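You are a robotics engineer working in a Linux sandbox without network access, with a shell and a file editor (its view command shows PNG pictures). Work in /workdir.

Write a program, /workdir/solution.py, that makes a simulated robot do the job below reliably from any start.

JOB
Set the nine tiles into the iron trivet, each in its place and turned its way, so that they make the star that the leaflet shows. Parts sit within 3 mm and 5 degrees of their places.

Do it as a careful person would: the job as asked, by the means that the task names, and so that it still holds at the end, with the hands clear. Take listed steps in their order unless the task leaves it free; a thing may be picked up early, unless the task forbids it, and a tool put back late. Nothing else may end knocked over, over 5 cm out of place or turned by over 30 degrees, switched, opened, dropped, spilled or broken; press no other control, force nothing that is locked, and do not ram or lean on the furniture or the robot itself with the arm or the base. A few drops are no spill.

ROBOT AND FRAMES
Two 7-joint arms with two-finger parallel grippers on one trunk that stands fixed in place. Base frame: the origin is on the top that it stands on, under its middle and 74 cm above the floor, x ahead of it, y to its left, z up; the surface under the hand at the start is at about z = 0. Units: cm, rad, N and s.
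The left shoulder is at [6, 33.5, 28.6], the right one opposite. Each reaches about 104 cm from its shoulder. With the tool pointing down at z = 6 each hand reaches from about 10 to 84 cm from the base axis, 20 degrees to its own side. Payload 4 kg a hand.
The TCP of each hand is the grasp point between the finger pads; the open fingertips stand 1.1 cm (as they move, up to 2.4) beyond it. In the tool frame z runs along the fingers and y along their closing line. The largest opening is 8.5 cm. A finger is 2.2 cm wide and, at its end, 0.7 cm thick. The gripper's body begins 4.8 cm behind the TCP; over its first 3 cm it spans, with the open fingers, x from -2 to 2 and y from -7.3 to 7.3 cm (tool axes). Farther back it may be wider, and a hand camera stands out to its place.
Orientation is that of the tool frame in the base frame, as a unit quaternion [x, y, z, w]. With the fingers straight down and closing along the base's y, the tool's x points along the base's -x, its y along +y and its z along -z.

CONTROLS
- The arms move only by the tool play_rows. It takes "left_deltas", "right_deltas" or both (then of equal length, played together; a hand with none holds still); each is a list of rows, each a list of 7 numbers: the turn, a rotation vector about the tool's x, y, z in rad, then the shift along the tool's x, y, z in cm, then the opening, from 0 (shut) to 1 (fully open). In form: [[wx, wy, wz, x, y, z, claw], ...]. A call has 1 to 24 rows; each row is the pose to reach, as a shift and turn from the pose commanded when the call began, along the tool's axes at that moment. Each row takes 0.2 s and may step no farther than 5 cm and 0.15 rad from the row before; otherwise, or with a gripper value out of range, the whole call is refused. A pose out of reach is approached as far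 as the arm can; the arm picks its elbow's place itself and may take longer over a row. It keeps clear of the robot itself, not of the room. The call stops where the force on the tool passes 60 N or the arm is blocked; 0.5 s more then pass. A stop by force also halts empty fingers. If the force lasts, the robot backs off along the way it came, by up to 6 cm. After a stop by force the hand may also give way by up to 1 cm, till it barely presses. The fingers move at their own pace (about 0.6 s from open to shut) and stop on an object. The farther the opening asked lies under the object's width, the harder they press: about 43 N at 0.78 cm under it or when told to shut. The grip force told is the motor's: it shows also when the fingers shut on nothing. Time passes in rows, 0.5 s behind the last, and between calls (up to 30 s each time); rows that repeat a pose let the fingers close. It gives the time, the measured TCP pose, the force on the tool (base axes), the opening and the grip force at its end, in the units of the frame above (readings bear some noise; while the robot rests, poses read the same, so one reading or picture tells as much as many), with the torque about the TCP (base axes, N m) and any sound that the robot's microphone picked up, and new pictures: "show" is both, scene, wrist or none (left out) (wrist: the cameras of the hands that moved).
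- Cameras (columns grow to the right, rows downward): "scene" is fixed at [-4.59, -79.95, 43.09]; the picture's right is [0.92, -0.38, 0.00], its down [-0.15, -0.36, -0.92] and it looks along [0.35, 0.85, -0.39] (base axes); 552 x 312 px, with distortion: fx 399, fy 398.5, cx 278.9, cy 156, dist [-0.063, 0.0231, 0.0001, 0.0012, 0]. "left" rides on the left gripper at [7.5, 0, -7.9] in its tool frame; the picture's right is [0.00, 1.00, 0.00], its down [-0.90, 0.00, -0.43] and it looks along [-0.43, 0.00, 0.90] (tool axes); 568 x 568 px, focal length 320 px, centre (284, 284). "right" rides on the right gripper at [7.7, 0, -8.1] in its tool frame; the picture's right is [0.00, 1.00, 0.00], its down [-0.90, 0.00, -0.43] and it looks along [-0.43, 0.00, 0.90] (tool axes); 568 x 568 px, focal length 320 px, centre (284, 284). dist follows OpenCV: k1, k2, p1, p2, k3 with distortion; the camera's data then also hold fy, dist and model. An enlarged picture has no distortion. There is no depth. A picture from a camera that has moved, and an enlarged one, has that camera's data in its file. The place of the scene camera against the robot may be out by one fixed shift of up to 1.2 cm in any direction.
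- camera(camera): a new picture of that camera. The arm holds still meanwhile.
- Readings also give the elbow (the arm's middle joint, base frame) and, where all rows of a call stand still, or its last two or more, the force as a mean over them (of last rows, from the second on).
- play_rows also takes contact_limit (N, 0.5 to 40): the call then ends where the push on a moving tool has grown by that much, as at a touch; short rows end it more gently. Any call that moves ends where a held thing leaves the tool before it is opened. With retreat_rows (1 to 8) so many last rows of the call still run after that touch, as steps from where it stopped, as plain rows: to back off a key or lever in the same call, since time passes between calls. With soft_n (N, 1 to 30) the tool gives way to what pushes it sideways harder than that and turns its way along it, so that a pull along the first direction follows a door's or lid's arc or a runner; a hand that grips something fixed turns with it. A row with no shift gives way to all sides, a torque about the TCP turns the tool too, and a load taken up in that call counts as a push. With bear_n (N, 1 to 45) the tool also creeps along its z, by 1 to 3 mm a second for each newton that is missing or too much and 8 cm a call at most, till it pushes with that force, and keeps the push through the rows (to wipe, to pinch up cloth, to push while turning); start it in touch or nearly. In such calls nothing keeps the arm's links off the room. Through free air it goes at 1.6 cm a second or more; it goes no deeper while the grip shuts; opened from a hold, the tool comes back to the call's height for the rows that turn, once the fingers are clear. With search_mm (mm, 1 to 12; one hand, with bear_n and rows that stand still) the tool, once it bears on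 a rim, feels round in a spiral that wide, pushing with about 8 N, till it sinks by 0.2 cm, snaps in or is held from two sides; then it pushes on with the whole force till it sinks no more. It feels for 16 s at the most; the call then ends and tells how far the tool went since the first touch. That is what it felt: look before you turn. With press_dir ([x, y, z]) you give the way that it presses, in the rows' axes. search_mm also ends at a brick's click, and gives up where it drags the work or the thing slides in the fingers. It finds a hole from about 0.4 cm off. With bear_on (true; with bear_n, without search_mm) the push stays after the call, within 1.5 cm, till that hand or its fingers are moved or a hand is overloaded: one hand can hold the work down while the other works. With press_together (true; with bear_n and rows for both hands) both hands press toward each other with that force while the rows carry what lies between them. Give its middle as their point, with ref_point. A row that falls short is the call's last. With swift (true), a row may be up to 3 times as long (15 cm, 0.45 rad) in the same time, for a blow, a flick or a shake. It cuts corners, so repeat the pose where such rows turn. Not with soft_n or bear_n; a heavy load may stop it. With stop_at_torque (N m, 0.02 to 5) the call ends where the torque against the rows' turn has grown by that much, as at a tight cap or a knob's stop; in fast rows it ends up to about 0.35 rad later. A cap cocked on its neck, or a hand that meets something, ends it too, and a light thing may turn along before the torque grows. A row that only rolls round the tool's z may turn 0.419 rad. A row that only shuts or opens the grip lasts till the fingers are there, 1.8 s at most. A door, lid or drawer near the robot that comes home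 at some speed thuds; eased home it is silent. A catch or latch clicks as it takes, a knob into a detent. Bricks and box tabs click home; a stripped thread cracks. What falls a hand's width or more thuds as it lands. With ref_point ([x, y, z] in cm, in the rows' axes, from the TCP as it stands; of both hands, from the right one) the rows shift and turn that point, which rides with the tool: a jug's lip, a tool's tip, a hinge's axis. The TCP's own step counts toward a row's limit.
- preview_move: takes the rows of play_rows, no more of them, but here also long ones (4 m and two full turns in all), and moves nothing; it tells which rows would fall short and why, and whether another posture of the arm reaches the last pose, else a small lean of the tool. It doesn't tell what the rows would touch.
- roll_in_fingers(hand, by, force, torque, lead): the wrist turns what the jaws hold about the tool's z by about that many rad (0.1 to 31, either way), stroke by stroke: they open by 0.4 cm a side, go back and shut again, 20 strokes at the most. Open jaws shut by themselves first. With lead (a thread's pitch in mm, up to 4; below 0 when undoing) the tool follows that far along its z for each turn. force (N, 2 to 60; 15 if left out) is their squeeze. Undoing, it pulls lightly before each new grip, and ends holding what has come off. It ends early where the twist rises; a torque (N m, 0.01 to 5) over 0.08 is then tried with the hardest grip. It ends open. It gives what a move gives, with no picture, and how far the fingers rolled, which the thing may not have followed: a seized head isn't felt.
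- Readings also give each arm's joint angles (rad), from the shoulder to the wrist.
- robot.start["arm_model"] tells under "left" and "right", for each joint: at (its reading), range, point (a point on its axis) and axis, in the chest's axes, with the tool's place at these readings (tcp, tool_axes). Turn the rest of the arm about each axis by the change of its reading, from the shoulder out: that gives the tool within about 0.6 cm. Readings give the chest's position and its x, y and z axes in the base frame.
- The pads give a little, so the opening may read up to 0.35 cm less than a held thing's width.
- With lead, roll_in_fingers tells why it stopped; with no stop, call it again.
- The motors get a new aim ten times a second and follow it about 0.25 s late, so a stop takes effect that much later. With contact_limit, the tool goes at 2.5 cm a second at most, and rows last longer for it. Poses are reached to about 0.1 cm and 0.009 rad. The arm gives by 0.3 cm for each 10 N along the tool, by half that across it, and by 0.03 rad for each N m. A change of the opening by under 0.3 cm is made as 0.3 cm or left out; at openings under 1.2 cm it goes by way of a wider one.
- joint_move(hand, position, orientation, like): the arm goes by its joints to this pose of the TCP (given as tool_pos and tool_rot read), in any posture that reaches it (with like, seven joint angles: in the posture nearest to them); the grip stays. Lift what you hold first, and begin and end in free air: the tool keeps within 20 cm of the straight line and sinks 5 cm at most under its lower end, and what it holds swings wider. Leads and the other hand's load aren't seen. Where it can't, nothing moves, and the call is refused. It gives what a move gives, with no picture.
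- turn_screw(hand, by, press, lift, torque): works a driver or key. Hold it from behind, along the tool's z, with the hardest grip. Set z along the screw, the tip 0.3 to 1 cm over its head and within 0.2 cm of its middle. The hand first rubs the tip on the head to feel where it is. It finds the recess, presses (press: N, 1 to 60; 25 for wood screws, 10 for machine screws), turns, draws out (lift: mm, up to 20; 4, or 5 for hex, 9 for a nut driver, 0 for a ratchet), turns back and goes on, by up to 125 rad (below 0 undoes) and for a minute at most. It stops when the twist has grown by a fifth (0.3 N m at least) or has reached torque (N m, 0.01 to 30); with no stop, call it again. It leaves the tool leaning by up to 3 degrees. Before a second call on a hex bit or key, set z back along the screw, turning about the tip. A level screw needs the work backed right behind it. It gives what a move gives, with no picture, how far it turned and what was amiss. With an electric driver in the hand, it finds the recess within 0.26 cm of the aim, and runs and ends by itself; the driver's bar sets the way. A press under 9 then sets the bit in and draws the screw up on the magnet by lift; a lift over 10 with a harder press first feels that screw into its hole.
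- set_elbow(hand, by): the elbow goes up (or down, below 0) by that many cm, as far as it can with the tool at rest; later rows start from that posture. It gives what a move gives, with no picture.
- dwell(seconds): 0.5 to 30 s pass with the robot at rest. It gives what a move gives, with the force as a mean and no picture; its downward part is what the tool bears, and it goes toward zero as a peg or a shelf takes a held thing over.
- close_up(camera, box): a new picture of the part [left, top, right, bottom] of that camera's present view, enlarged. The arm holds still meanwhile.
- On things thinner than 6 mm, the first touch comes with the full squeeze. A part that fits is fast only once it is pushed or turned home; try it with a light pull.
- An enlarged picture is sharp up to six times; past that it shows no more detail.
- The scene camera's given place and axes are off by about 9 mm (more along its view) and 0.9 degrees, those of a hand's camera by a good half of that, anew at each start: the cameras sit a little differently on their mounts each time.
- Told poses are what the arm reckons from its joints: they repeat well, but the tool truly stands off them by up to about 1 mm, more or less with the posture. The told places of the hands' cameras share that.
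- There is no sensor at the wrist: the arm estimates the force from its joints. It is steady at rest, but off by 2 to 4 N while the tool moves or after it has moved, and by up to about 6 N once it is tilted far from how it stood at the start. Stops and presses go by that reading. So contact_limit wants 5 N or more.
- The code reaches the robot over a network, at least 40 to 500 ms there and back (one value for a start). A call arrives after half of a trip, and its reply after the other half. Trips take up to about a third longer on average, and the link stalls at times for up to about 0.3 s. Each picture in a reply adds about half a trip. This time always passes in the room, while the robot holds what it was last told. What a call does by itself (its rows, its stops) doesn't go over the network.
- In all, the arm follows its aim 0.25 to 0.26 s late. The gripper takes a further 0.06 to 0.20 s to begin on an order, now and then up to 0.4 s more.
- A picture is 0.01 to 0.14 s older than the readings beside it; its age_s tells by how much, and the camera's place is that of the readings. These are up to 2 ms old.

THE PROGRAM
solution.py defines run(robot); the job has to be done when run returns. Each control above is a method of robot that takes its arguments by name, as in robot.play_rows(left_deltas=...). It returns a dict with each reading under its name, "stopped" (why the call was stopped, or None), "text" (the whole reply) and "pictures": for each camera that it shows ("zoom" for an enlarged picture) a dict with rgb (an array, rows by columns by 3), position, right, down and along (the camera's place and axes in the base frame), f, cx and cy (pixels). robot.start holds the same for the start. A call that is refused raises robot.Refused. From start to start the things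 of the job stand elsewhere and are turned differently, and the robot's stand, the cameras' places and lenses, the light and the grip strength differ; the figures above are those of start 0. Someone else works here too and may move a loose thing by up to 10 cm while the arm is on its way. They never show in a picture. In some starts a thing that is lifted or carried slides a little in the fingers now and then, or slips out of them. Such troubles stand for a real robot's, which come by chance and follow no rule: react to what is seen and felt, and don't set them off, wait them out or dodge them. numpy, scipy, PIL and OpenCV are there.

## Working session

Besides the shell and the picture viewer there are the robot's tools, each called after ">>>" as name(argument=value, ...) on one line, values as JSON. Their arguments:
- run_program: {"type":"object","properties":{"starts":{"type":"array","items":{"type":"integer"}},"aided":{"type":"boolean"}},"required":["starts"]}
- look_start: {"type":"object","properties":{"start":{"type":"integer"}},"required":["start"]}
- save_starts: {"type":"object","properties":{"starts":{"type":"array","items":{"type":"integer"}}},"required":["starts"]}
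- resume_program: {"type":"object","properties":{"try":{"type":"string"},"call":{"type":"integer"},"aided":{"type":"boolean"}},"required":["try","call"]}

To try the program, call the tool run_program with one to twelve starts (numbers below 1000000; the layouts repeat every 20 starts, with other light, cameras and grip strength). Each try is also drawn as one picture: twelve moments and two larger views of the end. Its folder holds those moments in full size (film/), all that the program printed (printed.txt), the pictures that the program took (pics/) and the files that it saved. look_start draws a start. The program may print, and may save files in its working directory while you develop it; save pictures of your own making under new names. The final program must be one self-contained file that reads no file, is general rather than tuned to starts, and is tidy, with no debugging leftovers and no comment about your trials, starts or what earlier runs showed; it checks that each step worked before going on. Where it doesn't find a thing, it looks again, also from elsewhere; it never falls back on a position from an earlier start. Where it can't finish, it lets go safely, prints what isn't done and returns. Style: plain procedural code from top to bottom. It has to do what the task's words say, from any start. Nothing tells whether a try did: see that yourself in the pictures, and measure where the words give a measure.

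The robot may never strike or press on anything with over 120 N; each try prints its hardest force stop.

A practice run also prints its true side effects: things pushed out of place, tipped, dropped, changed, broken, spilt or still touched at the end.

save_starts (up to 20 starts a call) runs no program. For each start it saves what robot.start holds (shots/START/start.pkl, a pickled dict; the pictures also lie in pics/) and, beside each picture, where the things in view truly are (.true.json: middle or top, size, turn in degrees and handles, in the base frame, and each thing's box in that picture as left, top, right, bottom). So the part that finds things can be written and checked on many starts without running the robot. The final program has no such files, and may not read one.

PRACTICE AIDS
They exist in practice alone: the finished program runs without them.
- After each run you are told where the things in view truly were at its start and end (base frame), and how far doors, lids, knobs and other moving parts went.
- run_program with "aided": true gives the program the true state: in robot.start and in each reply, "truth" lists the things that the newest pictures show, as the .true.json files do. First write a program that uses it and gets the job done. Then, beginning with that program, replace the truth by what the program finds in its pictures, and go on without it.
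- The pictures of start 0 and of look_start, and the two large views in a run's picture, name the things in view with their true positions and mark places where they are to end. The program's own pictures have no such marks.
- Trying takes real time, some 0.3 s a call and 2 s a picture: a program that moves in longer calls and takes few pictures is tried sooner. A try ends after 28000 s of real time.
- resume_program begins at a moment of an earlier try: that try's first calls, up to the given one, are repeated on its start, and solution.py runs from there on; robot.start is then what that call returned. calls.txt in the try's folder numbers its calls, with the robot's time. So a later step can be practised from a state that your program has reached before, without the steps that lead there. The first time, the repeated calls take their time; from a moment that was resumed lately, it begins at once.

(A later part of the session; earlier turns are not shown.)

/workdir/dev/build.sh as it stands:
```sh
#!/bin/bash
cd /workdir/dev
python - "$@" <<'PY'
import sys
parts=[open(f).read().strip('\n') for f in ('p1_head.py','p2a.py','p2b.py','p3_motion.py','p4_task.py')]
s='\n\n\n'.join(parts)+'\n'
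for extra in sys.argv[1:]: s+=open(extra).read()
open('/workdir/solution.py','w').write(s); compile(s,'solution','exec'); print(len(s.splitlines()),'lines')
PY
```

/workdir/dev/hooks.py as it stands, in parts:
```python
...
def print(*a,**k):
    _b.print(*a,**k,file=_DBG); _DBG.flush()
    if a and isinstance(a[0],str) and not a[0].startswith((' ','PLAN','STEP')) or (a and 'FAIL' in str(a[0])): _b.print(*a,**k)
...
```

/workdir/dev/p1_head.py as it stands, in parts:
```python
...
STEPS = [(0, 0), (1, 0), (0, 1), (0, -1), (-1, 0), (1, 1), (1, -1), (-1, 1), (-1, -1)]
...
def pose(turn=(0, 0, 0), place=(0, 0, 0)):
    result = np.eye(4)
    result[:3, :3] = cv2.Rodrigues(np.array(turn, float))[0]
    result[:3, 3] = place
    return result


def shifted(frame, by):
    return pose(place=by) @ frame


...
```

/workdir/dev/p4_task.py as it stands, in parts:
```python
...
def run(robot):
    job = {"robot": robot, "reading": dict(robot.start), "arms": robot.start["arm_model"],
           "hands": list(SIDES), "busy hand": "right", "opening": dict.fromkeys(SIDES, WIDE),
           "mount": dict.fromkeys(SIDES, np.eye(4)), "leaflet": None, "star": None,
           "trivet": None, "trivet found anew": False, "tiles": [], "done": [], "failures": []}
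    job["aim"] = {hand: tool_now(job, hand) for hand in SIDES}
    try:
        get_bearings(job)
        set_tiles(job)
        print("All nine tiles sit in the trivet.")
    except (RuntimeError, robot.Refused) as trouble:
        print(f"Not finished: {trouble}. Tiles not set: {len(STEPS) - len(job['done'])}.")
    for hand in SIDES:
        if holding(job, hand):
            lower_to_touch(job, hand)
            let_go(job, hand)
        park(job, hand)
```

>>> run_program(starts=[160,161,162,163,167,168,169,170,171,172,173,174])

```text
start 160: the program ran to its end; ended at 331 s after 179 calls; force stops 0; side effects: none; picture: runs/021_start160/film.png
truly, at the start (base frame, cm): iron trivet middle [26.5, 0.0, 0.9], turned -90.0 degrees; centre tile middle [29.0, -20.4, 1.6], turned -87.0 degrees; star point tile middle [22.0, 29.6, 1.6], turned 4.0 degrees; corner tile middle [28.8, 22.5, 1.6], turned -106.0 degrees; star point tile middle [32.6, 15.1, 1.5], turned 12.0 degrees; corner tile middle [26.9, -36.3, 1.2], turned -170.0 degrees; star point tile middle [20.2, -20.4, 1.6], turned -88.0 degrees; corner tile middle [36.7, 26.2, 1.6], turned 153.0 degrees; star point tile middle [36.7, -28.8, 1.6], turned 103.0 degrees; corner tile middle [39.3, -18.0, 1.6], turned -86.0 degrees; star trivet leaflet middle [54.0, 0.0, 13.3], turned -90.0 degrees; left tile board middle [27.0, 25.0, 0.4], turned -90.0 degrees; right tile board middle [29.0, -25.0, 0.4], turned -90.0 degrees
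truly, at the end (base frame, cm): iron trivet middle [26.5, 0.0, 0.9], turned -90.0 degrees; centre tile middle [26.6, 0.0, 1.9], turned 0.0 degrees; star point tile middle [19.9, 0.1, 1.9], turned 90.0 degrees; corner tile middle [33.1, 6.6, 1.9], turned 180.0 degrees; star point tile middle [33.2, 0.0, 1.9], turned -90.0 degrees; corner tile middle [20.0, 6.6, 1.9], turned -90.0 degrees; star point tile middle [26.5, -6.6, 1.9], turned 180.0 degrees; corner tile middle [33.1, -6.6, 1.9], turned 90.0 degrees; star point tile middle [26.5, 6.5, 1.9], turned 0.0 degrees; corner tile middle [19.9, -6.6, 1.9], turned 0.0 degrees
  close_inFAIL view 7 False
  PLAYFAIL travel right  [20.02  0.05  5.68] err [ 0.1  -0.03  0.03] F [-0.8, -0.7, 0.8] w 3.81 q [0.771, 0.623, -0.55, 2.11, 0.6, 0.571, 1.374] t 193.2 stopped in row 16 (right hand): the held thing left the tool 
  TRAVELFAIL right approach [20.02  0.05  5.68 -0.01  0.   -0.01] [19.92  0.08  5.65  0.    0.   -0.01] [ 0.77  0.62 -0.55  2.11  0.6   0.57  1.37]
A red tile slipped out of the fingers and is looked for.
All nine tiles sit in the trivet.
cpu 8 views 40

start 161: the program ran to its end; ended at 273 s after 157 calls; force stops 0; side effects: none; picture: runs/021_start161/film.png
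truly, at the start (base frame, cm): iron trivet middle [26.5, 0.0, 0.9], turned -90.0 degrees; centre tile middle [29.0, -20.4, 1.6], turned -87.0 degrees; star point tile middle [22.0, 29.6, 1.6], turned 4.0 degrees; corner tile middle [26.1, 14.8, 1.4], turned 110.0 degrees; star point tile middle [35.9, 26.5, 1.6], turned 84.0 degrees; corner tile middle [22.3, -34.2, 1.6], turned 15.0 degrees; star point tile middle [20.2, -20.4, 1.6], turned -88.0 degrees; corner tile middle [29.5, 34.0, 1.6], turned -115.0 degrees; star point tile middle [36.5, -31.9, 1.6], turned -100.0 degrees; corner tile middle [38.9, -15.3, 1.5], turned 162.0 degrees; star trivet leaflet middle [53.6, -2.0, 13.3], turned -89.0 degrees; right tile board middle [29.0, -25.0, 0.4], turned -90.0 degrees; left tile board middle [27.0, 25.0, 0.4], turned -90.0 degrees
truly, at the end (base frame, cm): iron trivet middle [26.5, 0.0, 0.9], turned -90.0 degrees; centre tile middle [26.5, 0.0, 1.9], turned -90.0 degrees; star point tile middle [19.9, 0.1, 1.9], turned 90.0 degrees; corner tile middle [33.1, -6.6, 1.9], turned 90.0 degrees; star point tile middle [26.5, 6.6, 1.9], turned 0.0 degrees; corner tile middle [19.9, -6.6, 1.9], turned 0.0 degrees; star point tile middle [26.5, -6.7, 1.9], turned 180.0 degrees; corner tile middle [19.9, 6.6, 1.9], turned -90.0 degrees; star point tile middle [33.0, 0.0, 1.9], turned -90.0 degrees; corner tile middle [33.1, 6.6, 1.9], turned -179.0 degrees
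All nine tiles sit in the trivet.
cpu 6 views 35

start 162: the program ran to its end; ended at 323 s after 171 calls; force stops 0; side effects: none; picture: runs/021_start162/film.png
truly, at the start (base frame, cm): iron trivet middle [26.5, 0.0, 0.9], turned -90.0 degrees; centre tile middle [41.0, -32.1, 1.6], turned -61.0 degrees; star point tile middle [21.8, 29.3, 1.6], turned 4.0 degrees; corner tile middle [21.9, 20.1, 1.6], turned -93.0 degrees; star point tile middle [32.6, 17.3, 1.6], turned -122.0 degrees; corner tile middle [20.3, -32.1, 1.6], turned -172.0 degrees; star point tile middle [20.2, -20.4, 1.6], turned -88.0 degrees; corner tile middle [34.3, 25.8, 1.6], turned -88.0 degrees; star point tile middle [32.0, -32.9, 1.6], turned 106.0 degrees; corner tile middle [37.8, -20.4, 1.6], turned 178.0 degrees; star trivet leaflet middle [54.0, 0.0, 13.3], turned -90.0 degrees; left tile board middle [26.9, 24.7, 0.4], turned -90.0 degrees; right tile board middle [29.0, -25.0, 0.4], turned -90.0 degrees
truly, at the end (base frame, cm): iron trivet middle [26.5, 0.0, 0.9], turned -90.0 degrees; centre tile middle [26.5, 0.0, 1.9], turned 0.0 degrees; star point tile middle [19.9, 0.0, 1.9], turned 90.0 degrees; corner tile middle [33.1, -6.6, 1.9], turned 90.0 degrees; star point tile middle [26.5, 6.6, 1.9], turned 0.0 degrees; corner tile middle [20.0, -6.6, 1.9], turned 0.0 degrees; star point tile middle [26.4, -6.6, 1.9], turned 180.0 degrees; corner tile middle [19.9, 6.6, 1.9], turned -90.0 degrees; star point tile middle [33.2, 0.0, 1.9], turned -90.0 degrees; corner tile middle [33.1, 6.6, 1.9], turned -179.0 degrees
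All nine tiles sit in the trivet.
cpu 6 views 37

start 163: the program ran to its end; ended at 299 s after 169 calls; force stops 0; side effects: none; picture: runs/021_start163/film.png
truly, at the start (base frame, cm): iron trivet middle [29.0, 1.4, 0.9], turned -92.0 degrees; centre tile middle [34.0, -30.3, 1.6], turned 174.0 degrees; star point tile middle [21.9, 30.0, 1.6], turned 1.0 degrees; star point tile middle [28.6, 27.4, 1.6], turned 72.0 degrees; corner tile middle [25.0, -27.3, 1.6], turned 173.0 degrees; star point tile middle [20.2, -20.4, 1.6], turned -88.0 degrees; corner tile middle [35.8, 27.3, 1.6], turned 167.0 degrees; star point tile middle [42.9, -26.4, 1.4], turned -76.0 degrees; corner tile middle [35.9, -16.2, 1.6], turned -180.0 degrees; star trivet leaflet middle [54.2, -0.7, 13.3], turned -91.0 degrees; left tile board middle [26.7, 25.1, 0.4], turned -93.0 degrees; right tile board middle [29.0, -25.0, 0.4], turned -90.0 degrees
truly, at the end (base frame, cm): iron trivet middle [29.0, 1.4, 0.9], turned -92.0 degrees; centre tile middle [28.9, 1.4, 1.9], turned -92.0 degrees; star point tile middle [28.7, -5.2, 1.9], turned 178.0 degrees; corner tile middle [35.4, -5.4, 1.9], turned 88.0 degrees; star point tile middle [29.1, 8.0, 1.9], turned -2.0 degrees; corner tile middle [22.2, -5.0, 1.9], turned -2.0 degrees; star point tile middle [35.5, 1.2, 1.9], turned -92.0 degrees; corner tile middle [22.6, 8.2, 1.9], turned -92.0 degrees; star point tile middle [22.4, 1.6, 1.9], turned 88.0 degrees; corner tile middle [35.8, 7.7, 1.9], turned 178.0 degrees
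  close_inFAIL view 9 False
  HIGHFAIL carry 15.2
All nine tiles sit in the trivet.
cpu 7 views 37

start 167: the program ran to its end; ended at 283 s after 171 calls; force stops 0; side effects: none; picture: runs/021_start167/film.png
truly, at the start (base frame, cm): iron trivet middle [26.5, 0.0, 0.9], turned -90.0 degrees; centre tile middle [29.5, -21.8, 1.6], turned -87.0 degrees; star point tile middle [22.0, 29.6, 1.6], turned 4.0 degrees; corner tile middle [22.0, 20.4, 1.6], turned -93.0 degrees; star point tile middle [31.2, 15.3, 1.5], turned -116.0 degrees; corner tile middle [27.3, -29.9, 1.6], turned -86.0 degrees; star point tile middle [38.8, -26.1, 1.6], turned 2.0 degrees; corner tile middle [34.7, 32.4, 1.6], turned 61.0 degrees; star point tile middle [38.1, -18.5, 1.6], turned -104.0 degrees; corner tile middle [42.8, -35.1, 1.5], turned -78.0 degrees; star trivet leaflet middle [54.0, 0.0, 13.3], turned -90.0 degrees; right tile board middle [29.4, -26.4, 0.4], turned -90.0 degrees; left tile board middle [27.0, 25.0, 0.4], turned -90.0 degrees
truly, at the end (base frame, cm): iron trivet middle [26.5, 0.0, 0.9], turned -90.0 degrees; centre tile middle [26.5, 0.0, 1.9], turned -90.0 degrees; star point tile middle [19.9, 0.0, 1.9], turned 90.0 degrees; corner tile middle [19.9, 6.7, 1.9], turned -90.0 degrees; star point tile middle [33.1, 0.0, 1.9], turned -90.0 degrees; corner tile middle [19.9, -6.6, 1.9], turned 0.0 degrees; star point tile middle [26.6, 6.6, 1.9], turned 0.0 degrees; corner tile middle [33.1, -6.7, 1.9], turned 90.0 degrees; star point tile middle [26.5, -6.6, 1.9], turned -180.0 degrees; corner tile middle [33.1, 6.6, 1.9], turned -180.0 degrees
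  PLAYFAIL pick_up right  [ 38.87 -26.14   6.95] err [ 0.01  0.02 -0.  ] F [0.6, -0.5, -1.1] w 3.82 q [0.171, 0.482, -0.044, 2.19, 0.047, 0.475, 1.353] t 97.0 stopped in row 4 (right hand): the held thing left the tool; 
A red tile slipped out of the fingers and is looked for.
  PLAYFAIL travel left  [33.15 -6.62  5.66] err [-0.08 -0.    0.01] F [-0.3, -1.5, -1.8] w 3.82 q [1.178, 0.724, 0.323, 1.726, -0.307, 0.74, -0.707] t 201.8 stopped in row 14 (left hand): the held thing left the tool; 
  TRAVELFAIL left approach [33.15 -6.62  5.66  0.   -0.01 -3.14] [33.23 -6.62  5.65  0.    0.   -3.14] [ 1.18  0.72  0.32  1.73 -0.31  0.74 -0.71]
A blue tile slipped out of the fingers and is looked for.
All nine tiles sit in the trivet.
cpu 8 views 38

start 168: the program ran to its end; ended at 298 s after 162 calls; force stops 0; side effects: none; picture: runs/021_start168/film.png
truly, at the start (base frame, cm): iron trivet middle [31.5, -5.0, 0.9], turned -90.0 degrees; centre tile middle [34.0, -25.4, 1.6], turned -87.0 degrees; star point tile middle [27.0, 24.6, 1.6], turned 4.0 degrees; corner tile middle [27.1, 12.4, 1.6], turned -114.0 degrees; star point tile middle [39.4, 12.3, 1.6], turned 7.0 degrees; corner tile middle [30.8, -34.9, 1.6], turned -89.0 degrees; star point tile middle [25.2, -25.4, 1.6], turned -88.0 degrees; corner tile middle [39.5, 28.2, 1.6], turned -179.0 degrees; star point tile middle [41.7, -22.7, 1.6], turned 175.0 degrees; corner tile middle [47.5, -37.6, 1.5], turned -22.0 degrees; star trivet leaflet middle [59.0, -5.0, 13.3], turned -90.0 degrees; left tile board middle [32.0, 20.0, 0.4], turned -90.0 degrees; right tile board middle [34.0, -30.0, 0.4], turned -90.0 degrees
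truly, at the end (base frame, cm): iron trivet middle [31.5, -5.0, 0.9], turned -90.0 degrees; centre tile middle [31.5, -5.0, 1.9], turned -90.0 degrees; star point tile middle [31.5, -11.7, 1.9], turned 180.0 degrees; corner tile middle [38.1, -11.7, 1.9], turned 90.0 degrees; star point tile middle [31.6, 1.6, 1.9], turned 0.0 degrees; corner tile middle [25.0, 1.6, 1.9], turned -90.0 degrees; star point tile middle [24.9, -5.0, 1.9], turned 90.0 degrees; corner tile middle [38.1, 1.6, 1.9], turned -180.0 degrees; star point tile middle [38.2, -4.9, 1.9], turned -90.0 degrees; corner tile middle [24.8, -11.7, 1.9], turned 0.0 degrees; right tile board middle [34.0, -30.0, 0.4], turned -90.0 degrees
  close_inFAIL view 15 False
All nine tiles sit in the trivet.
cpu 7 views 36

start 169: the program ran to its end; ended at 315 s after 169 calls; force stops 0; side effects: none; picture: runs/021_start169/film.png
truly, at the start (base frame, cm): iron trivet middle [26.5, 0.0, 0.9], turned -90.0 degrees; centre tile middle [29.0, -20.4, 1.6], turned -87.0 degrees; star point tile middle [22.9, 30.6, 1.6], turned 26.0 degrees; corner tile middle [22.9, 17.4, 1.6], turned -57.0 degrees; star point tile middle [34.9, 16.1, 1.6], turned -48.0 degrees; corner tile middle [25.6, -33.4, 1.6], turned 171.0 degrees; star point tile middle [41.6, -29.3, 1.6], turned -180.0 degrees; corner tile middle [33.1, 32.3, 1.6], turned 108.0 degrees; star point tile middle [35.5, -26.9, 1.6], turned 0.0 degrees; corner tile middle [37.8, -20.4, 1.6], turned 178.0 degrees; star trivet leaflet middle [53.8, 1.0, 13.3], turned -90.0 degrees; right tile board middle [29.0, -25.0, 0.4], turned -90.0 degrees; left tile board middle [27.0, 25.0, 0.4], turned -90.0 degrees
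truly, at the end (base frame, cm): iron trivet middle [26.5, 0.0, 0.9], turned -90.0 degrees; centre tile middle [26.5, 0.0, 1.9], turned -90.0 degrees; star point tile middle [19.9, 0.1, 1.9], turned 90.0 degrees; corner tile middle [33.1, -6.6, 1.9], turned 90.0 degrees; star point tile middle [26.6, -6.7, 1.9], turned 180.0 degrees; corner tile middle [19.9, -6.6, 1.9], turned 0.0 degrees; star point tile middle [33.1, -0.1, 1.9], turned -90.0 degrees; corner tile middle [19.9, 6.6, 1.9], turned -90.0 degrees; star point tile middle [26.5, 6.6, 1.9], turned 0.0 degrees; corner tile middle [33.2, 6.6, 1.9], turned 180.0 degrees
All nine tiles sit in the trivet.
cpu 7 views 38

start 170: the program ran to its end; ended at 321 s after 166 calls; force stops 0; side effects: none; picture: runs/021_start170/film.png
truly, at the start (base frame, cm): iron trivet middle [37.1, -18.4, 0.9], turned -45.0 degrees; centre tile middle [52.6, -32.8, 1.6], turned -42.0 degrees; star point tile middle [12.3, -2.4, 1.6], turned 49.0 degrees; corner tile middle [21.6, -8.7, 1.6], turned 72.0 degrees; star point tile middle [32.3, -0.6, 1.5], turned -77.0 degrees; corner tile middle [57.8, -46.2, 1.6], turned -1.0 degrees; star point tile middle [67.6, -31.1, 1.6], turned 36.0 degrees; corner tile middle [21.1, 10.9, 1.4], turned -6.0 degrees; star point tile middle [65.9, -40.6, 1.4], turned 49.0 degrees; corner tile middle [57.6, -22.7, 1.6], turned -127.0 degrees; star trivet leaflet middle [55.8, -0.7, 13.3], turned -45.0 degrees; right tile board middle [55.9, -36.0, 0.4], turned -45.0 degrees
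truly, at the end (base frame, cm): iron trivet middle [37.1, -18.4, 0.9], turned -45.0 degrees; centre tile middle [37.1, -18.4, 1.9], turned -46.0 degrees; star point tile middle [32.5, -13.8, 1.9], turned 45.0 degrees; corner tile middle [46.4, -18.5, 1.9], turned 135.0 degrees; star point tile middle [41.8, -13.7, 1.9], turned -45.0 degrees; corner tile middle [27.7, -18.4, 1.9], turned -46.0 degrees; star point tile middle [41.7, -23.1, 1.9], turned -136.0 degrees; corner tile middle [37.2, -9.1, 1.9], turned -135.0 degrees; star point tile middle [32.3, -23.0, 1.9], turned 134.0 degrees; corner tile middle [37.0, -27.7, 1.9], turned 44.0 degrees; right tile board middle [55.9, -36.0, 0.4], turned -45.0 degrees
  find_leafletFAIL view 5 None
A blue tile slipped out of the fingers and is looked for.
All nine tiles sit in the trivet.
cpu 7 views 39

start 171: the program ran to its end; ended at 341 s after 166 calls; force stops 0; side effects: none; picture: runs/021_start171/film.png
truly, at the start (base frame, cm): iron trivet middle [26.5, 0.0, 0.9], turned -90.0 degrees; centre tile middle [29.0, -20.4, 1.6], turned -87.0 degrees; star point tile middle [21.9, 30.4, 1.6], turned 2.0 degrees; corner tile middle [23.9, 18.0, 1.6], turned 60.0 degrees; star point tile middle [37.2, 22.9, 1.4], turned -168.0 degrees; corner tile middle [24.0, -41.6, 0.8], turned -24.0 degrees; star point tile middle [20.2, -20.4, 1.6], turned -88.0 degrees; corner tile middle [34.1, 35.6, 1.4], turned -101.0 degrees; star point tile middle [37.8, -31.2, 1.6], turned -167.0 degrees; corner tile middle [39.4, -18.5, 1.6], turned 160.0 degrees; star trivet leaflet middle [54.4, -0.3, 13.3], turned -89.0 degrees; left tile board middle [26.7, 25.6, 0.4], turned -92.0 degrees; right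 tile board middle [29.0, -25.0, 0.4], turned -90.0 degrees
truly, at the end (base frame, cm): iron trivet middle [26.5, 0.0, 0.9], turned -90.0 degrees; centre tile middle [26.5, 0.0, 1.9], turned -90.0 degrees; star point tile middle [19.9, 0.0, 1.9], turned 90.0 degrees; corner tile middle [33.2, -6.6, 1.9], turned 90.0 degrees; star point tile middle [26.5, -6.6, 1.9], turned 180.0 degrees; corner tile middle [19.8, -6.6, 1.9], turned 0.0 degrees; star point tile middle [26.4, 6.6, 1.9], turned 0.0 degrees; corner tile middle [19.9, 6.5, 1.9], turned -90.0 degrees; star point tile middle [33.1, -0.1, 1.9], turned -90.0 degrees; corner tile middle [33.1, 6.5, 1.9], turned -180.0 degrees
  PLAYFAIL put_in right guarded [32.86  0.1   4.49] err [-0.04 -0.02  0.63] F [0.8, -0.4, 0.0] w 4.79 q [0.899, 0.656, 0.021, 1.916, -0.026, 0.569, 0.719] t 103.7 stopped in row 4 (right hand): the force on the tool changed 
All nine tiles sit in the trivet.
cpu 7 views 37

start 172: the program ran to its end; ended at 258 s after 155 calls; force stops 0; side effects: none; picture: runs/021_start172/film.png
truly, at the start (base frame, cm): iron trivet middle [26.5, 0.0, 0.9], turned -90.0 degrees; centre tile middle [29.0, -20.4, 1.6], turned -87.0 degrees; star point tile middle [22.0, 29.6, 1.6], turned 4.0 degrees; corner tile middle [25.2, 19.0, 1.6], turned 100.0 degrees; star point tile middle [32.9, 15.1, 1.5], turned -101.0 degrees; corner tile middle [23.7, -35.8, 1.3], turned -142.0 degrees; star point tile middle [39.5, -17.2, 1.6], turned 58.0 degrees; corner tile middle [30.5, 27.6, 1.6], turned 45.0 degrees; star point tile middle [32.6, -27.6, 1.6], turned -120.0 degrees; corner tile middle [42.5, -29.1, 1.5], turned -121.0 degrees; star trivet leaflet middle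 [54.0, 0.0, 13.3], turned -90.0 degrees; left tile board middle [27.0, 25.0, 0.4], turned -90.0 degrees; right tile board middle [29.0, -25.0, 0.4], turned -90.0 degrees
truly, at the end (base frame, cm): iron trivet middle [26.5, 0.0, 0.9], turned -90.0 degrees; centre tile middle [26.4, 0.0, 1.9], turned -90.0 degrees; star point tile middle [19.9, 0.0, 1.9], turned 90.0 degrees; corner tile middle [33.1, 6.5, 1.9], turned -180.0 degrees; star point tile middle [26.5, 6.5, 1.9], turned 0.0 degrees; corner tile middle [19.9, -6.6, 1.9], turned 0.0 degrees; star point tile middle [26.5, -6.6, 1.9], turned -180.0 degrees; corner tile middle [33.0, -6.6, 1.9], turned 90.0 degrees; star point tile middle [33.0, 0.0, 1.9], turned -90.0 degrees; corner tile middle [19.9, 6.6, 1.9], turned -90.0 degrees
All nine tiles sit in the trivet.
cpu 7 views 34

start 173: the program ran to its end; ended at 315 s after 158 calls; force stops 0; side effects: none; picture: runs/021_start173/film.png
truly, at the start (base frame, cm): iron trivet middle [26.5, 0.0, 0.9], turned -90.0 degrees; centre tile middle [29.0, -20.4, 1.6], turned -87.0 degrees; star point tile middle [23.5, 31.8, 1.6], turned -86.0 degrees; corner tile middle [24.0, 17.1, 1.6], turned 0.0 degrees; star point tile middle [35.2, 16.4, 1.6], turned 161.0 degrees; corner tile middle [25.1, -32.0, 1.6], turned 94.0 degrees; star point tile middle [40.9, -26.5, 1.6], turned 96.0 degrees; corner tile middle [33.7, 31.0, 1.6], turned 60.0 degrees; star point tile middle [33.6, -29.6, 1.6], turned -177.0 degrees; corner tile middle [36.8, -18.6, 1.6], turned -15.0 degrees; star trivet leaflet middle [54.0, -1.1, 13.3], turned -88.0 degrees; left tile board middle [27.0, 25.0, 0.4], turned -90.0 degrees; right tile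 board middle [29.0, -25.0, 0.4], turned -90.0 degrees
truly, at the end (base frame, cm): iron trivet middle [26.5, 0.0, 0.9], turned -90.0 degrees; centre tile middle [26.5, 0.0, 1.9], turned -90.0 degrees; star point tile middle [19.9, 0.0, 1.9], turned 90.0 degrees; corner tile middle [33.1, -6.6, 1.9], turned 90.0 degrees; star point tile middle [26.5, 6.6, 1.9], turned 0.0 degrees; corner tile middle [19.9, -6.6, 1.9], turned -1.0 degrees; star point tile middle [26.5, -6.7, 1.9], turned 180.0 degrees; corner tile middle [20.0, 6.5, 1.9], turned -90.0 degrees; star point tile middle [33.1, 0.0, 1.9], turned -90.0 degrees; corner tile middle [33.1, 6.6, 1.9], turned -179.0 degrees
All nine tiles sit in the trivet.
cpu 7 views 34

start 174: the program ran to its end; ended at 330 s after 161 calls; force stops 0; side effects: none; picture: runs/021_start174/film.png
truly, at the start (base frame, cm): iron trivet middle [26.5, 0.0, 0.9], turned -90.0 degrees; centre tile middle [29.0, -20.4, 1.6], turned -87.0 degrees; star point tile middle [22.0, 29.6, 1.6], turned 4.0 degrees; corner tile middle [21.7, 17.7, 1.6], turned 157.0 degrees; star point tile middle [29.8, 35.6, 1.3], turned 9.0 degrees; corner tile middle [25.2, -33.2, 1.6], turned -138.0 degrees; corner tile middle [29.1, 28.7, 1.6], turned 90.0 degrees; star point tile middle [41.7, -32.8, 1.6], turned -147.0 degrees; corner tile middle [37.8, -20.4, 1.6], turned 178.0 degrees; star trivet leaflet middle [53.9, 0.5, 13.3], turned -89.0 degrees; right tile board middle [29.0, -25.0, 0.4], turned -90.0 degrees; left tile board middle [27.0, 25.0, 0.4], turned -90.0 degrees
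truly, at the end (base frame, cm): iron trivet middle [26.5, 0.0, 0.9], turned -90.0 degrees; centre tile middle [26.5, 0.0, 1.9], turned -90.0 degrees; star point tile middle [19.9, 0.0, 1.9], turned 90.0 degrees; corner tile middle [33.1, 6.6, 1.9], turned -179.0 degrees; star point tile middle [26.5, 6.6, 1.9], turned 0.0 degrees; corner tile middle [19.9, 6.6, 1.9], turned -90.0 degrees; star point tile middle [26.5, -6.6, 1.9], turned 180.0 degrees; corner tile middle [19.9, -6.6, 1.9], turned 0.0 degrees; star point tile middle [33.1, 0.0, 1.9], turned -90.0 degrees; corner tile middle [33.1, -6.6, 1.9], turned 90.0 degrees
All nine tiles sit in the trivet.
cpu 6 views 37
```

```bash
cd /workdir/runs && for s in 160 163 168; do echo == $s; grep -B5 -A9 "close_inFAIL" 021_start$s/dbg.txt | cut -c1-200; done; echo; grep -B7 -A5 HIGHFAIL 021_start163/dbg.txt | cut -c1-200;  grep -B8 -A8 "PLAYFAIL put_in" 021_start171/dbg.txt | cut -c1-200; grep fit_mount 021_start171/dbg.txt; grep -c HIGHFAIL 0*/dbg.txt | grep -v ":0"
```

```text
== 160
  elbow left [ 0.08  0.36  0.99  1.49 -0.3   1.45  0.31] -> [-0.03  0.32  0.8   1.49 -0.23  1.43  0.24] dt 3.1 moved [0.01 0.  ] None
  elbow right [ 0.3   0.55 -0.94  1.87  0.52  0.99  1.66] -> [ 0.66  0.4  -0.4   1.88  0.19  0.9   1.98] dt 2.0 moved [0.05 0.  ] None
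PLAN (0, 0) yellow [ 28.72 -20.47   2.33] tilt 0 right q 1 lean 0 6.6 cost 5.2 cpu 0.1
  view 6 right ['close_in', 'w'] t 56.8 [ 28.77 -20.56   7.07  -0.     0.    -1.52] tiles 9 done 0
  view 7 right ['look_at', 'search_tiles'] t 59.9 [ 30.71 -15.83  20.09  -0.01   0.    -1.96] tiles 8 done 0
  close_inFAIL view 7 False
  elbow left [-0.03  0.32  0.8   1.49 -0.23  1.43  0.24] -> [-0.25  0.28  0.48  1.48 -0.13  1.41  0.13] dt 2.3 moved [0.01 0.  ] None
PLAN (0, 0) yellow [ 24.06 -29.08   2.15] tilt 0 right q 2 lean -0.2 6.6 cost 6.4 cpu 0.1
  view 8 right ['close_in', 'w'] t 65.5 [ 24.53 -29.04   7.06  -0.02   0.2   -3.04] tiles 9 done 0
  close_in view 8 (array([ 24.08, -28.88,   2.24]), np.float64(0.0))
  play pick_up right guarded [ 24.49 -28.88   3.73] err [-0.01 -0.04  0.07] F [-0.6, -1.7, 2.7] w 6.59 q [0.346, 0.517, 0.206, 2.494, -0.316, 0.356, 0.25] t 68.6  
  pick_up view 8 
  view 9 right ['line_up', 'put_in'] t 75.8 [26.54  0.37  5.91 -0.2   0.   -1.58] tiles 8 done 0
  fit_held_tile view 9 (array([ 0.09, -0.02, -0.01]), array([ 0.11, -0.91,  0.02]))
  track_trivet view 9 (array([0.05, 0.03, 0.04]), np.float64(0.1))
== 163
  view 8 right ['carry', 'set_tiles'] t 66.9 [29.02  1.4   7.88 -0.01 -0.    3.11] tiles 8 done 0
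  track_trivet view 8 (array([ 0.03,  0.01, -0.03]), np.float64(0.1))
  is_seated view 8 (0, 0) True
PLAN (1, 0) red [ 19.98 -20.45   2.15] tilt 0 left q 0 lean 0 6.6 cost 5.9 cpu 0.1
  view 9 left ['close_in', 'w'] t 79.3 [ 19.98 -20.49   6.69   0.    -0.     1.6 ] tiles 8 done 1
  close_inFAIL view 9 False
  elbow left [ 1.1   0.86 -0.39  1.41  0.37  0.94 -0.04] -> [ 1.16  0.84 -0.28  1.42  0.26  0.92  0.04] dt 1.4 moved [0.05 0.  ] None
PLAN (1, 0) red [ 30.08 -21.48   2.25] tilt 0 right q 0 lean 0 6.6 cost 5.6 cpu 0.1
  view 10 right ['close_in', 'w'] t 92.0 [ 30.11 -21.41   6.85   0.    -0.    -3.13] tiles 8 done 1
  close_in view 10 (array([ 30.11, -21.4 ,   2.25]), np.float64(0.0))
  play pick_up right guarded [ 30.16 -21.4    3.47] err [ 0.05  0.   -0.03] F [-0.9, 0.1, -0.2] w 6.6 q [0.443, 0.513, 0.002, 2.433, -0.002, 0.194, -0.412] t 94.5  
  pick_up view 10 
  view 11 right ['line_up', 'put_in'] t 100.0 [35.67  1.31  5.64  0.01 -0.    3.12] tiles 7 done 1
  fit_held_tile view 11 (array([-0.09, -0.01, -0.04]), array([-0.27, -0.31, -0.09]))
  track_trivet view 11 (array([-0.06, -0.06, -0.04]), np.float64(-0.5))
== 168
  view 14 right ['carry', 'set_tiles'] t 115.9 [31.53  1.5   7.84  0.   -0.01  0.  ] tiles 6 done 2
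  track_trivet view 14 (array([-0.02, -0.03, -0.  ]), np.float64(-0.2))
  is_seated view 14 (0, 1) True
PLAN (0, -1) red [27.07 24.81  2.28] tilt 0 left q 0 lean -0.1 6.6 cost 6.5 cpu 0.1
  view 15 left ['close_in', 'w'] t 129.7 [27.22 24.88  6.97 -0.    0.1  -3.07] tiles 6 done 3
  close_inFAIL view 15 False
  elbow right [ 0.07  0.36  0.96  1.49 -0.29  1.45  0.3 ] -> [-0.04  0.32  0.79  1.48 -0.23  1.43  0.24] dt 2.1 moved [0.01 0.  ] None
PLAN (0, -1) red [35.68 19.77  2.24] tilt 0 left q 0 lean 0 6.6 cost 5.4 cpu 0.1
  view 16 left ['close_in', 'w'] t 134.0 [35.72 19.81  6.9  -0.    0.01 -3.1 ] tiles 6 done 3
  close_in view 16 (array([35.63, 19.84,  2.25]), np.float64(0.0))
  play pick_up left guarded [35.6  19.85  3.46] err [-0.03  0.01 -0.04] F [1.1, -0.8, 0.7] w 6.64 q [0.571, 0.564, 0.204, 2.26, -0.311, 0.344, -0.148] t 137.4  
  pick_up view 16 
  view 17 left ['line_up', 'put_in'] t 148.4 [ 31.55 -11.76   5.65   0.    -0.01   0.  ] tiles 5 done 3
  fit_held_tile view 17 (array([0.18, 0.04, 0.46]), array([ 0.22, -0.51,  0.21]))
  track_trivet view 17 (array([-0.07,  0.17,  0.04]), np.float64(-0.6))

  track_trivet view 18 (array([ 0.05, -0.01,  0.04]), np.float64(-0.2))
  is_seated view 18 (0, -1) True
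PLAN (-1, 0) red [ 43.27 -26.32   2.18] tilt 12 right q 0 lean -0.1 6.6 cost 7.2 cpu 0.1
  view 19 right ['close_in', 'w'] t 160.6 [ 43.57 -26.44   6.8    0.1    0.24   1.82] tiles 5 done 4
  close_in view 19 (array([ 43.14, -26.49,   2.03]), np.float64(11.6))
  play pick_up right guarded [ 43.46 -26.73   3.31] err [-0.01 -0.03 -0.03] F [0.4, 0.0, -0.1] w 6.6 q [0.38, 0.764, 0.476, 1.876, -0.565, 0.888, -0.881] t 163.1  
  pick_up view 19 
  HIGHFAIL carry 15.2
  view 20 right ['line_up', 'put_in'] t 172.9 [22.38  1.86  5.67 -0.1   0.   -1.61] tiles 4 done 4
  fit_held_tile view 20 (array([-0.11, -0.  , -0.03]), array([-0.01, -0.5 ,  0.12]))
  track_trivet view 20 (array([-0.03,  0.07, -0.09]), np.float64(0.7))
  play put_in right guarded [22.37  1.95  3.92] err [ 0.02 -0.01 -0.02] F [-0.6, 0.1, -1.2] w 4.8 q [1.063, 0.663, -0.136, 1.957, 0.204, 0.628, 0.197] t 175.3  
  view 21 right ['carry', 'set_tiles'] t 177.5 [22.41  1.93  7.88 -0.09  0.   -1.6 ] tiles 4 done 4
PLAN (1, 0) red [ 37.95 -31.15   2.45] tilt 0 right q 0 lean 0 6.6 cost 5.1 cpu 0.1
  view 9 right ['close_in', 'w'] t 88.5 [ 38.03 -31.14   7.1    0.01  -0.    -2.91] tiles 8 done 1
  close_in view 9 (array([ 37.85, -31.14,   2.32]), np.float64(0.0))
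  play pick_up right guarded [ 37.92 -31.14   3.57] err [0.07 0.   0.  ] F [1.2, -0.7, 1.6] w 6.63 q [0.25, 0.56, 0.257, 2.276, -0.398, 0.347, 0.572] t 92.3  
  pick_up view 9 
  view 10 right ['line_up', 'put_in'] t 99.7 [32.86  0.11  5.73  0.01  0.   -1.56] tiles 7 done 1
  fit_held_tile view 10 (array([-0.09,  0.13, -0.01]), array([ 0.24, -0.08,  0.08]))
  track_trivet view 10 (array([ 0.03, -0.03,  0.05]), np.float64(0.1))
  PLAYFAIL put_in right guarded [32.86  0.1   4.49] err [-0.04 -0.02  0.63] F [0.8, -0.4, 0.0] w 4.79 q [0.899, 0.656, 0.021, 1.916, -0.026, 0.569, 0.719] t 103.7 stopped in row 4 (right hand): the fo
  view 11 right ['line_up', 'put_in'] t 106.1 [32.92  0.14  5.62  0.   -0.   -1.56] tiles 7 done 1
  fit_held_tile view 11 (array([ 0.06, -0.15,  0.01]), array([ 0.2 , -0.2 , -0.08]))
  track_trivet view 11 (array([-0.05,  0.02,  0.03]), np.float64(0.0))
  play put_in right guarded [32.99 -0.05  4.26] err [-0.01  0.1   0.38] F [-1.5, -2.3, 9.4] w 4.79 q [0.908, 0.658, 0.03, 1.925, -0.017, 0.553, 0.702] t 110.1  
  view 12 right ['line_up', 'put_in'] t 112.6 [33.02  0.01  5.52  0.01 -0.01 -1.57] tiles 7 done 1
  fit_held_tile view 12 (array([ 0.03,  0.02, -0.07]), array([ 0.31, -4.89, -0.16]))
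  track_trivet view 12 (array([0.03, 0.  , 0.04]), np.float64(0.0))
  view 13 right ['line_up', 'put_in'] t 114.6 [32.99 -0.06  5.52  0.09 -0.01 -1.57] tiles 7 done 1
  fit_mount view 3 (array([-0.36,  0.29,  0.98]), array([ 0.07, -0.58,  0.19]), array([26.53,  0.02]), np.float64(-0.4))
  fit_mount view 5 (array([0.09, 0.08, 0.26]), array([ 0.18, -0.39, -0.04]), array([26.46, -0.03]), np.float64(0.3))
021_start163/dbg.txt:1
```

```bash
cd /workdir/dev && python - <<'EOF'
def sub(f,a,b):
    s=open(f).read(); assert s.count(a)==1,(f,a,s.count(a)); open(f,'w').write(s.replace(a,b))
sub('p4_task.py','''        print(f"Not finished: {trouble}. Tiles not set: {len(STEPS) - len(job['done'])}.")
''','''        print(f"Not finished: {trouble}. Pockets that lack their tile, counted from the middle",
              "one away from the reader and to the left:", sorted(set(STEPS) - set(job["done"])))
''')
EOF
cat > inject.py <<'EOF'
_put=put_in; _N=[0]
def put_in(job,plan):
    _N[0]+=1
    if _N[0]==3: job['trivet']=shifted(job['trivet']@pose((0,0,.1)),(-4,5,0)); print('INJECT trivet 6 cm')
    if _N[0]==6: job['trivet']=shifted(job['trivet'],(0,-6.6,0)); print('INJECT trivet one pocket')
    if _N[0]==9: job['trivet']=shifted(job['trivet'],(0.9,0.5,0)); print('INJECT trivet 1 cm')
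    return _put(job,plan)
EOF
./build.sh hooks.py inject.py
```

```text
1431 lines
```

>>> run_program(starts=[1,10,17], aided=true)

```text
start 1: the program ran to its end; ended at 398 s after 209 calls; force stops 0; side effects: none; picture: runs/022_start1/film.png
truly, at the start (base frame, cm): iron trivet middle [26.5, 0.0, 0.9], turned -90.0 degrees; centre tile middle [29.0, -20.4, 1.6], turned -87.0 degrees; star point tile middle [22.0, 29.6, 1.6], turned 4.0 degrees; corner tile middle [26.1, 14.8, 1.4], turned 110.0 degrees; star point tile middle [35.9, 26.5, 1.6], turned 84.0 degrees; corner tile middle [22.3, -34.2, 1.6], turned 15.0 degrees; corner tile middle [29.5, 34.0, 1.6], turned -115.0 degrees; star point tile middle [36.5, -31.9, 1.6], turned -100.0 degrees; corner tile middle [38.9, -15.3, 1.5], turned 162.0 degrees; star trivet leaflet middle [53.6, -2.0, 13.3], turned -89.0 degrees; left tile board middle [27.0, 25.0, 0.4], turned -90.0 degrees; right tile board middle [29.0, -25.0, 0.4], turned -90.0 degrees
truly, at the end (base frame, cm): iron trivet middle [26.5, 0.0, 0.9], turned -90.0 degrees; centre tile middle [26.5, 0.1, 1.9], turned -90.0 degrees; star point tile middle [19.9, 0.0, 1.9], turned 91.0 degrees; corner tile middle [33.2, 6.6, 1.9], turned -180.0 degrees; star point tile middle [26.5, -6.6, 1.9], turned 180.0 degrees; corner tile middle [19.9, -6.5, 1.9], turned 0.0 degrees; star point tile middle [26.5, 6.6, 1.9], turned 0.0 degrees; corner tile middle [33.2, -6.6, 1.9], turned 90.0 degrees; star point tile middle [33.1, 0.0, 1.9], turned -90.0 degrees; corner tile middle [19.9, 6.6, 1.9], turned -90.0 degrees
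INJECT trivet 6 cm
  track_trivetFAIL view 13 None
  PLAYFAIL lower_to_touch left guarded [35.9  26.6   3.53] err [-0.04  0.06  1.33] F [-0.2, 0.6, 3.2] w 4.81 q [0.325, 0.541, 0.157, 2.32, -0.286, 0.297, 0.187] t 109.6 stopped in row 7 (left hand): the force on the tool changed  
INJECT trivet one pocket
  track_trivetFAIL view 23 None
  PLAYFAIL lower_to_touch right guarded [22.05 29.66  3.48] err [-0.    0.09  1.28] F [-0.8, 0.6, -0.8] w 4.81 q [1.227, 1.082, -0.234, 0.981, 0.236, 1.103, 0.202] t 203.4 stopped in row 8 (right hand): the force on the tool changed 
INJECT trivet 1 cm
  track_trivetFAIL view 34 None
  PLAYFAIL lower_to_touch right guarded [ 38.88 -14.69   3.5 ] err [0.01 0.07 1.3 ] F [-1.3, 0.5, 0.4] w 4.81 q [0.681, 0.705, 0.007, 1.922, 0.314, 0.726, 1.883] t 277.4 stopped in row 7 (right hand): the force on the tool changed 
  PLAYFAIL put_in right guarded [20.82 -6.58  4.64] err [0.07 0.01 0.53] F [-0.9, -0.5, 0.5] w 4.81 q [0.801, 0.607, -0.035, 2.142, -0.347, 0.639, -0.529] t 371.8 stopped in row 4 (right hand): the force on the tool changed 
All nine tiles sit in the trivet.
cpu 9 views 49

start 10: the program ran to its end; ended at 384 s after 221 calls; force stops 0; side effects: none; picture: runs/022_start10/film.png
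truly, at the start (base frame, cm): iron trivet middle [37.1, -18.4, 0.9], turned -45.0 degrees; centre tile middle [52.6, -32.8, 1.6], turned -42.0 degrees; star point tile middle [12.3, -2.4, 1.6], turned 49.0 degrees; corner tile middle [21.6, -8.7, 1.6], turned 72.0 degrees; star point tile middle [32.3, -0.6, 1.5], turned -77.0 degrees; corner tile middle [57.8, -46.2, 1.6], turned -1.0 degrees; star point tile middle [67.6, -31.1, 1.6], turned 36.0 degrees; corner tile middle [21.1, 10.9, 1.4], turned -6.0 degrees; star point tile middle [65.9, -40.6, 1.4], turned 49.0 degrees; corner tile middle [57.6, -22.7, 1.6], turned -127.0 degrees; star trivet leaflet middle [55.8, -0.7, 13.3], turned -45.0 degrees; right tile board middle [55.9, -36.0, 0.4], turned -45.0 degrees
truly, at the end (base frame, cm): iron trivet middle [37.1, -18.4, 0.9], turned -45.0 degrees; centre tile middle [37.1, -18.5, 1.9], turned -45.0 degrees; star point tile middle [32.4, -23.0, 1.9], turned 134.0 degrees; corner tile middle [37.2, -9.0, 1.9], turned -135.0 degrees; star point tile middle [41.8, -13.8, 1.9], turned -45.0 degrees; corner tile middle [46.4, -18.5, 1.9], turned 135.0 degrees; star point tile middle [32.5, -13.7, 1.9], turned 45.0 degrees; corner tile middle [37.0, -27.7, 1.9], turned 45.0 degrees; star point tile middle [41.8, -23.2, 1.9], turned -135.0 degrees; corner tile middle [27.8, -18.3, 1.9], turned -45.0 degrees; right tile board middle [55.9, -36.0, 0.4], turned -45.0 degrees
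  find_leafletFAIL view 5 None
  TRAVELFAIL left park [23.38  0.67 19.91  0.    0.    0.  ] [40.95 56.74 32.89  0.   -0.   -2.54] [ 0.67  0.32 -0.52  1.91  0.19  0.96  1.87]
  JOINTPARKFAIL left [ 0.67  0.32 -0.52  1.91  0.19  0.96  1.87] -> [-0.6   0.27  0.    1.47 -0.    1.4   0.01] dt 13.4 [40.94 56.75 32.9 ] None
INJECT trivet 6 cm
  track_trivetFAIL view 16 None
  PLAYFAIL lower_to_touch right guarded [12.43 -2.51  3.63] err [-0.04 -0.04  1.43] F [0.8, -0.7, 2.0] w 4.81 q [1.333, 0.536, 0.096, 2.344, -0.59, 0.265, -1.398] t 143.5 stopped in row 8 (right hand): the force on the tool changed 
INJECT trivet one pocket
  track_trivetFAIL view 26 None
  PLAYFAIL lower_to_touch right guarded [12.39 -2.38  3.53] err [-0.01 -0.03  1.33] F [-0.3, -0.5, 3.4] w 4.81 q [1.33, 0.579, 0.016, 2.203, -0.119, 0.454, -0.342] t 210.5 stopped in row 7 (right hand): the force on the tool changed 
INJECT trivet 1 cm
  track_trivetFAIL view 36 None
  PLAYFAIL lower_to_touch right guarded [21.68 11.33  3.4 ] err [0.02 0.05 1.2 ] F [0.1, -0.3, 1.9] w 4.81 q [0.939, 0.892, -0.414, 1.536, 0.283, 0.97, 1.623] t 298.4 stopped in row 8 (right hand): the force on the tool changed 
All nine tiles sit in the trivet.
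cpu 10 views 51

start 17: the program ran to its end; ended at 376 s after 210 calls; force stops 0; side effects: none; picture: runs/022_start17/film.png
truly, at the start (base frame, cm): iron trivet middle [31.5, 5.0, 0.9], turned -90.0 degrees; centre tile middle [34.0, -15.4, 1.6], turned -87.0 degrees; star point tile middle [28.2, 33.8, 1.6], turned 4.0 degrees; corner tile middle [28.2, 22.1, 1.6], turned -153.0 degrees; star point tile middle [37.1, 20.3, 1.6], turned -113.0 degrees; corner tile middle [28.7, -28.5, 1.6], turned 180.0 degrees; star point tile middle [45.2, -28.9, 1.6], turned 92.0 degrees; corner tile middle [41.0, 34.2, 1.6], turned -5.0 degrees; star point tile middle [38.6, -24.6, 1.6], turned -177.0 degrees; corner tile middle [42.0, -17.8, 1.6], turned -79.0 degrees; star trivet leaflet middle [59.0, 5.0, 13.3], turned -90.0 degrees; left tile board middle [33.1, 29.2, 0.4], turned -90.0 degrees; right tile board middle [34.0, -20.0, 0.4], turned -90.0 degrees
truly, at the end (base frame, cm): iron trivet middle [31.5, 5.0, 0.9], turned -90.0 degrees; centre tile middle [31.5, 5.0, 1.9], turned -90.0 degrees; star point tile middle [31.5, -1.6, 1.9], turned 180.0 degrees; corner tile middle [38.1, 11.6, 1.9], turned -180.0 degrees; star point tile middle [31.6, 11.5, 1.9], turned 0.0 degrees; corner tile middle [24.9, 11.6, 1.9], turned -90.0 degrees; star point tile middle [24.9, 5.0, 1.9], turned 90.0 degrees; corner tile middle [24.9, -1.6, 1.9], turned 0.0 degrees; star point tile middle [38.1, 5.0, 1.9], turned -90.0 degrees; corner tile middle [38.1, -1.6, 1.9], turned 90.0 degrees; left tile board middle [33.1, 29.2, 0.4], turned -90.0 degrees
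INJECT trivet 6 cm
  track_trivetFAIL view 13 None
  PLAYFAIL lower_to_touch right guarded [ 45.24 -28.89   3.58] err [ 0.04 -0.04  1.38] F [-2.9, 0.2, -2.0] w 4.8 q [0.234, 0.639, 0.185, 2.028, -0.229, 0.497, 1.73] t 113.9 stopped in row 7 (right hand): the force on the tool changed 
INJECT trivet one pocket
  track_trivetFAIL view 23 None
  PLAYFAIL lower_to_touch right guarded [ 45.27 -29.02   3.54] err [ 0.   -0.    1.34] F [-2.8, 0.6, 0.8] w 4.8 q [0.251, 0.639, 0.213, 2.039, -0.267, 0.485, 0.215] t 201.6 stopped in row 7 (right hand): the force on the tool changed 
INJECT trivet 1 cm
  track_trivetFAIL view 33 None
  PLAYFAIL lower_to_touch left guarded [40.98 34.26  3.5 ] err [ 0.05 -0.01  1.3 ] F [0.1, 0.7, 0.4] w 4.8 q [-0.271, 0.614, -0.312, 2.168, 0.452, 0.415, 1.243] t 277.1 stopped in row 7 (left hand): the force on the tool changed  
All nine tiles sit in the trivet.
cpu 9 views 47
```

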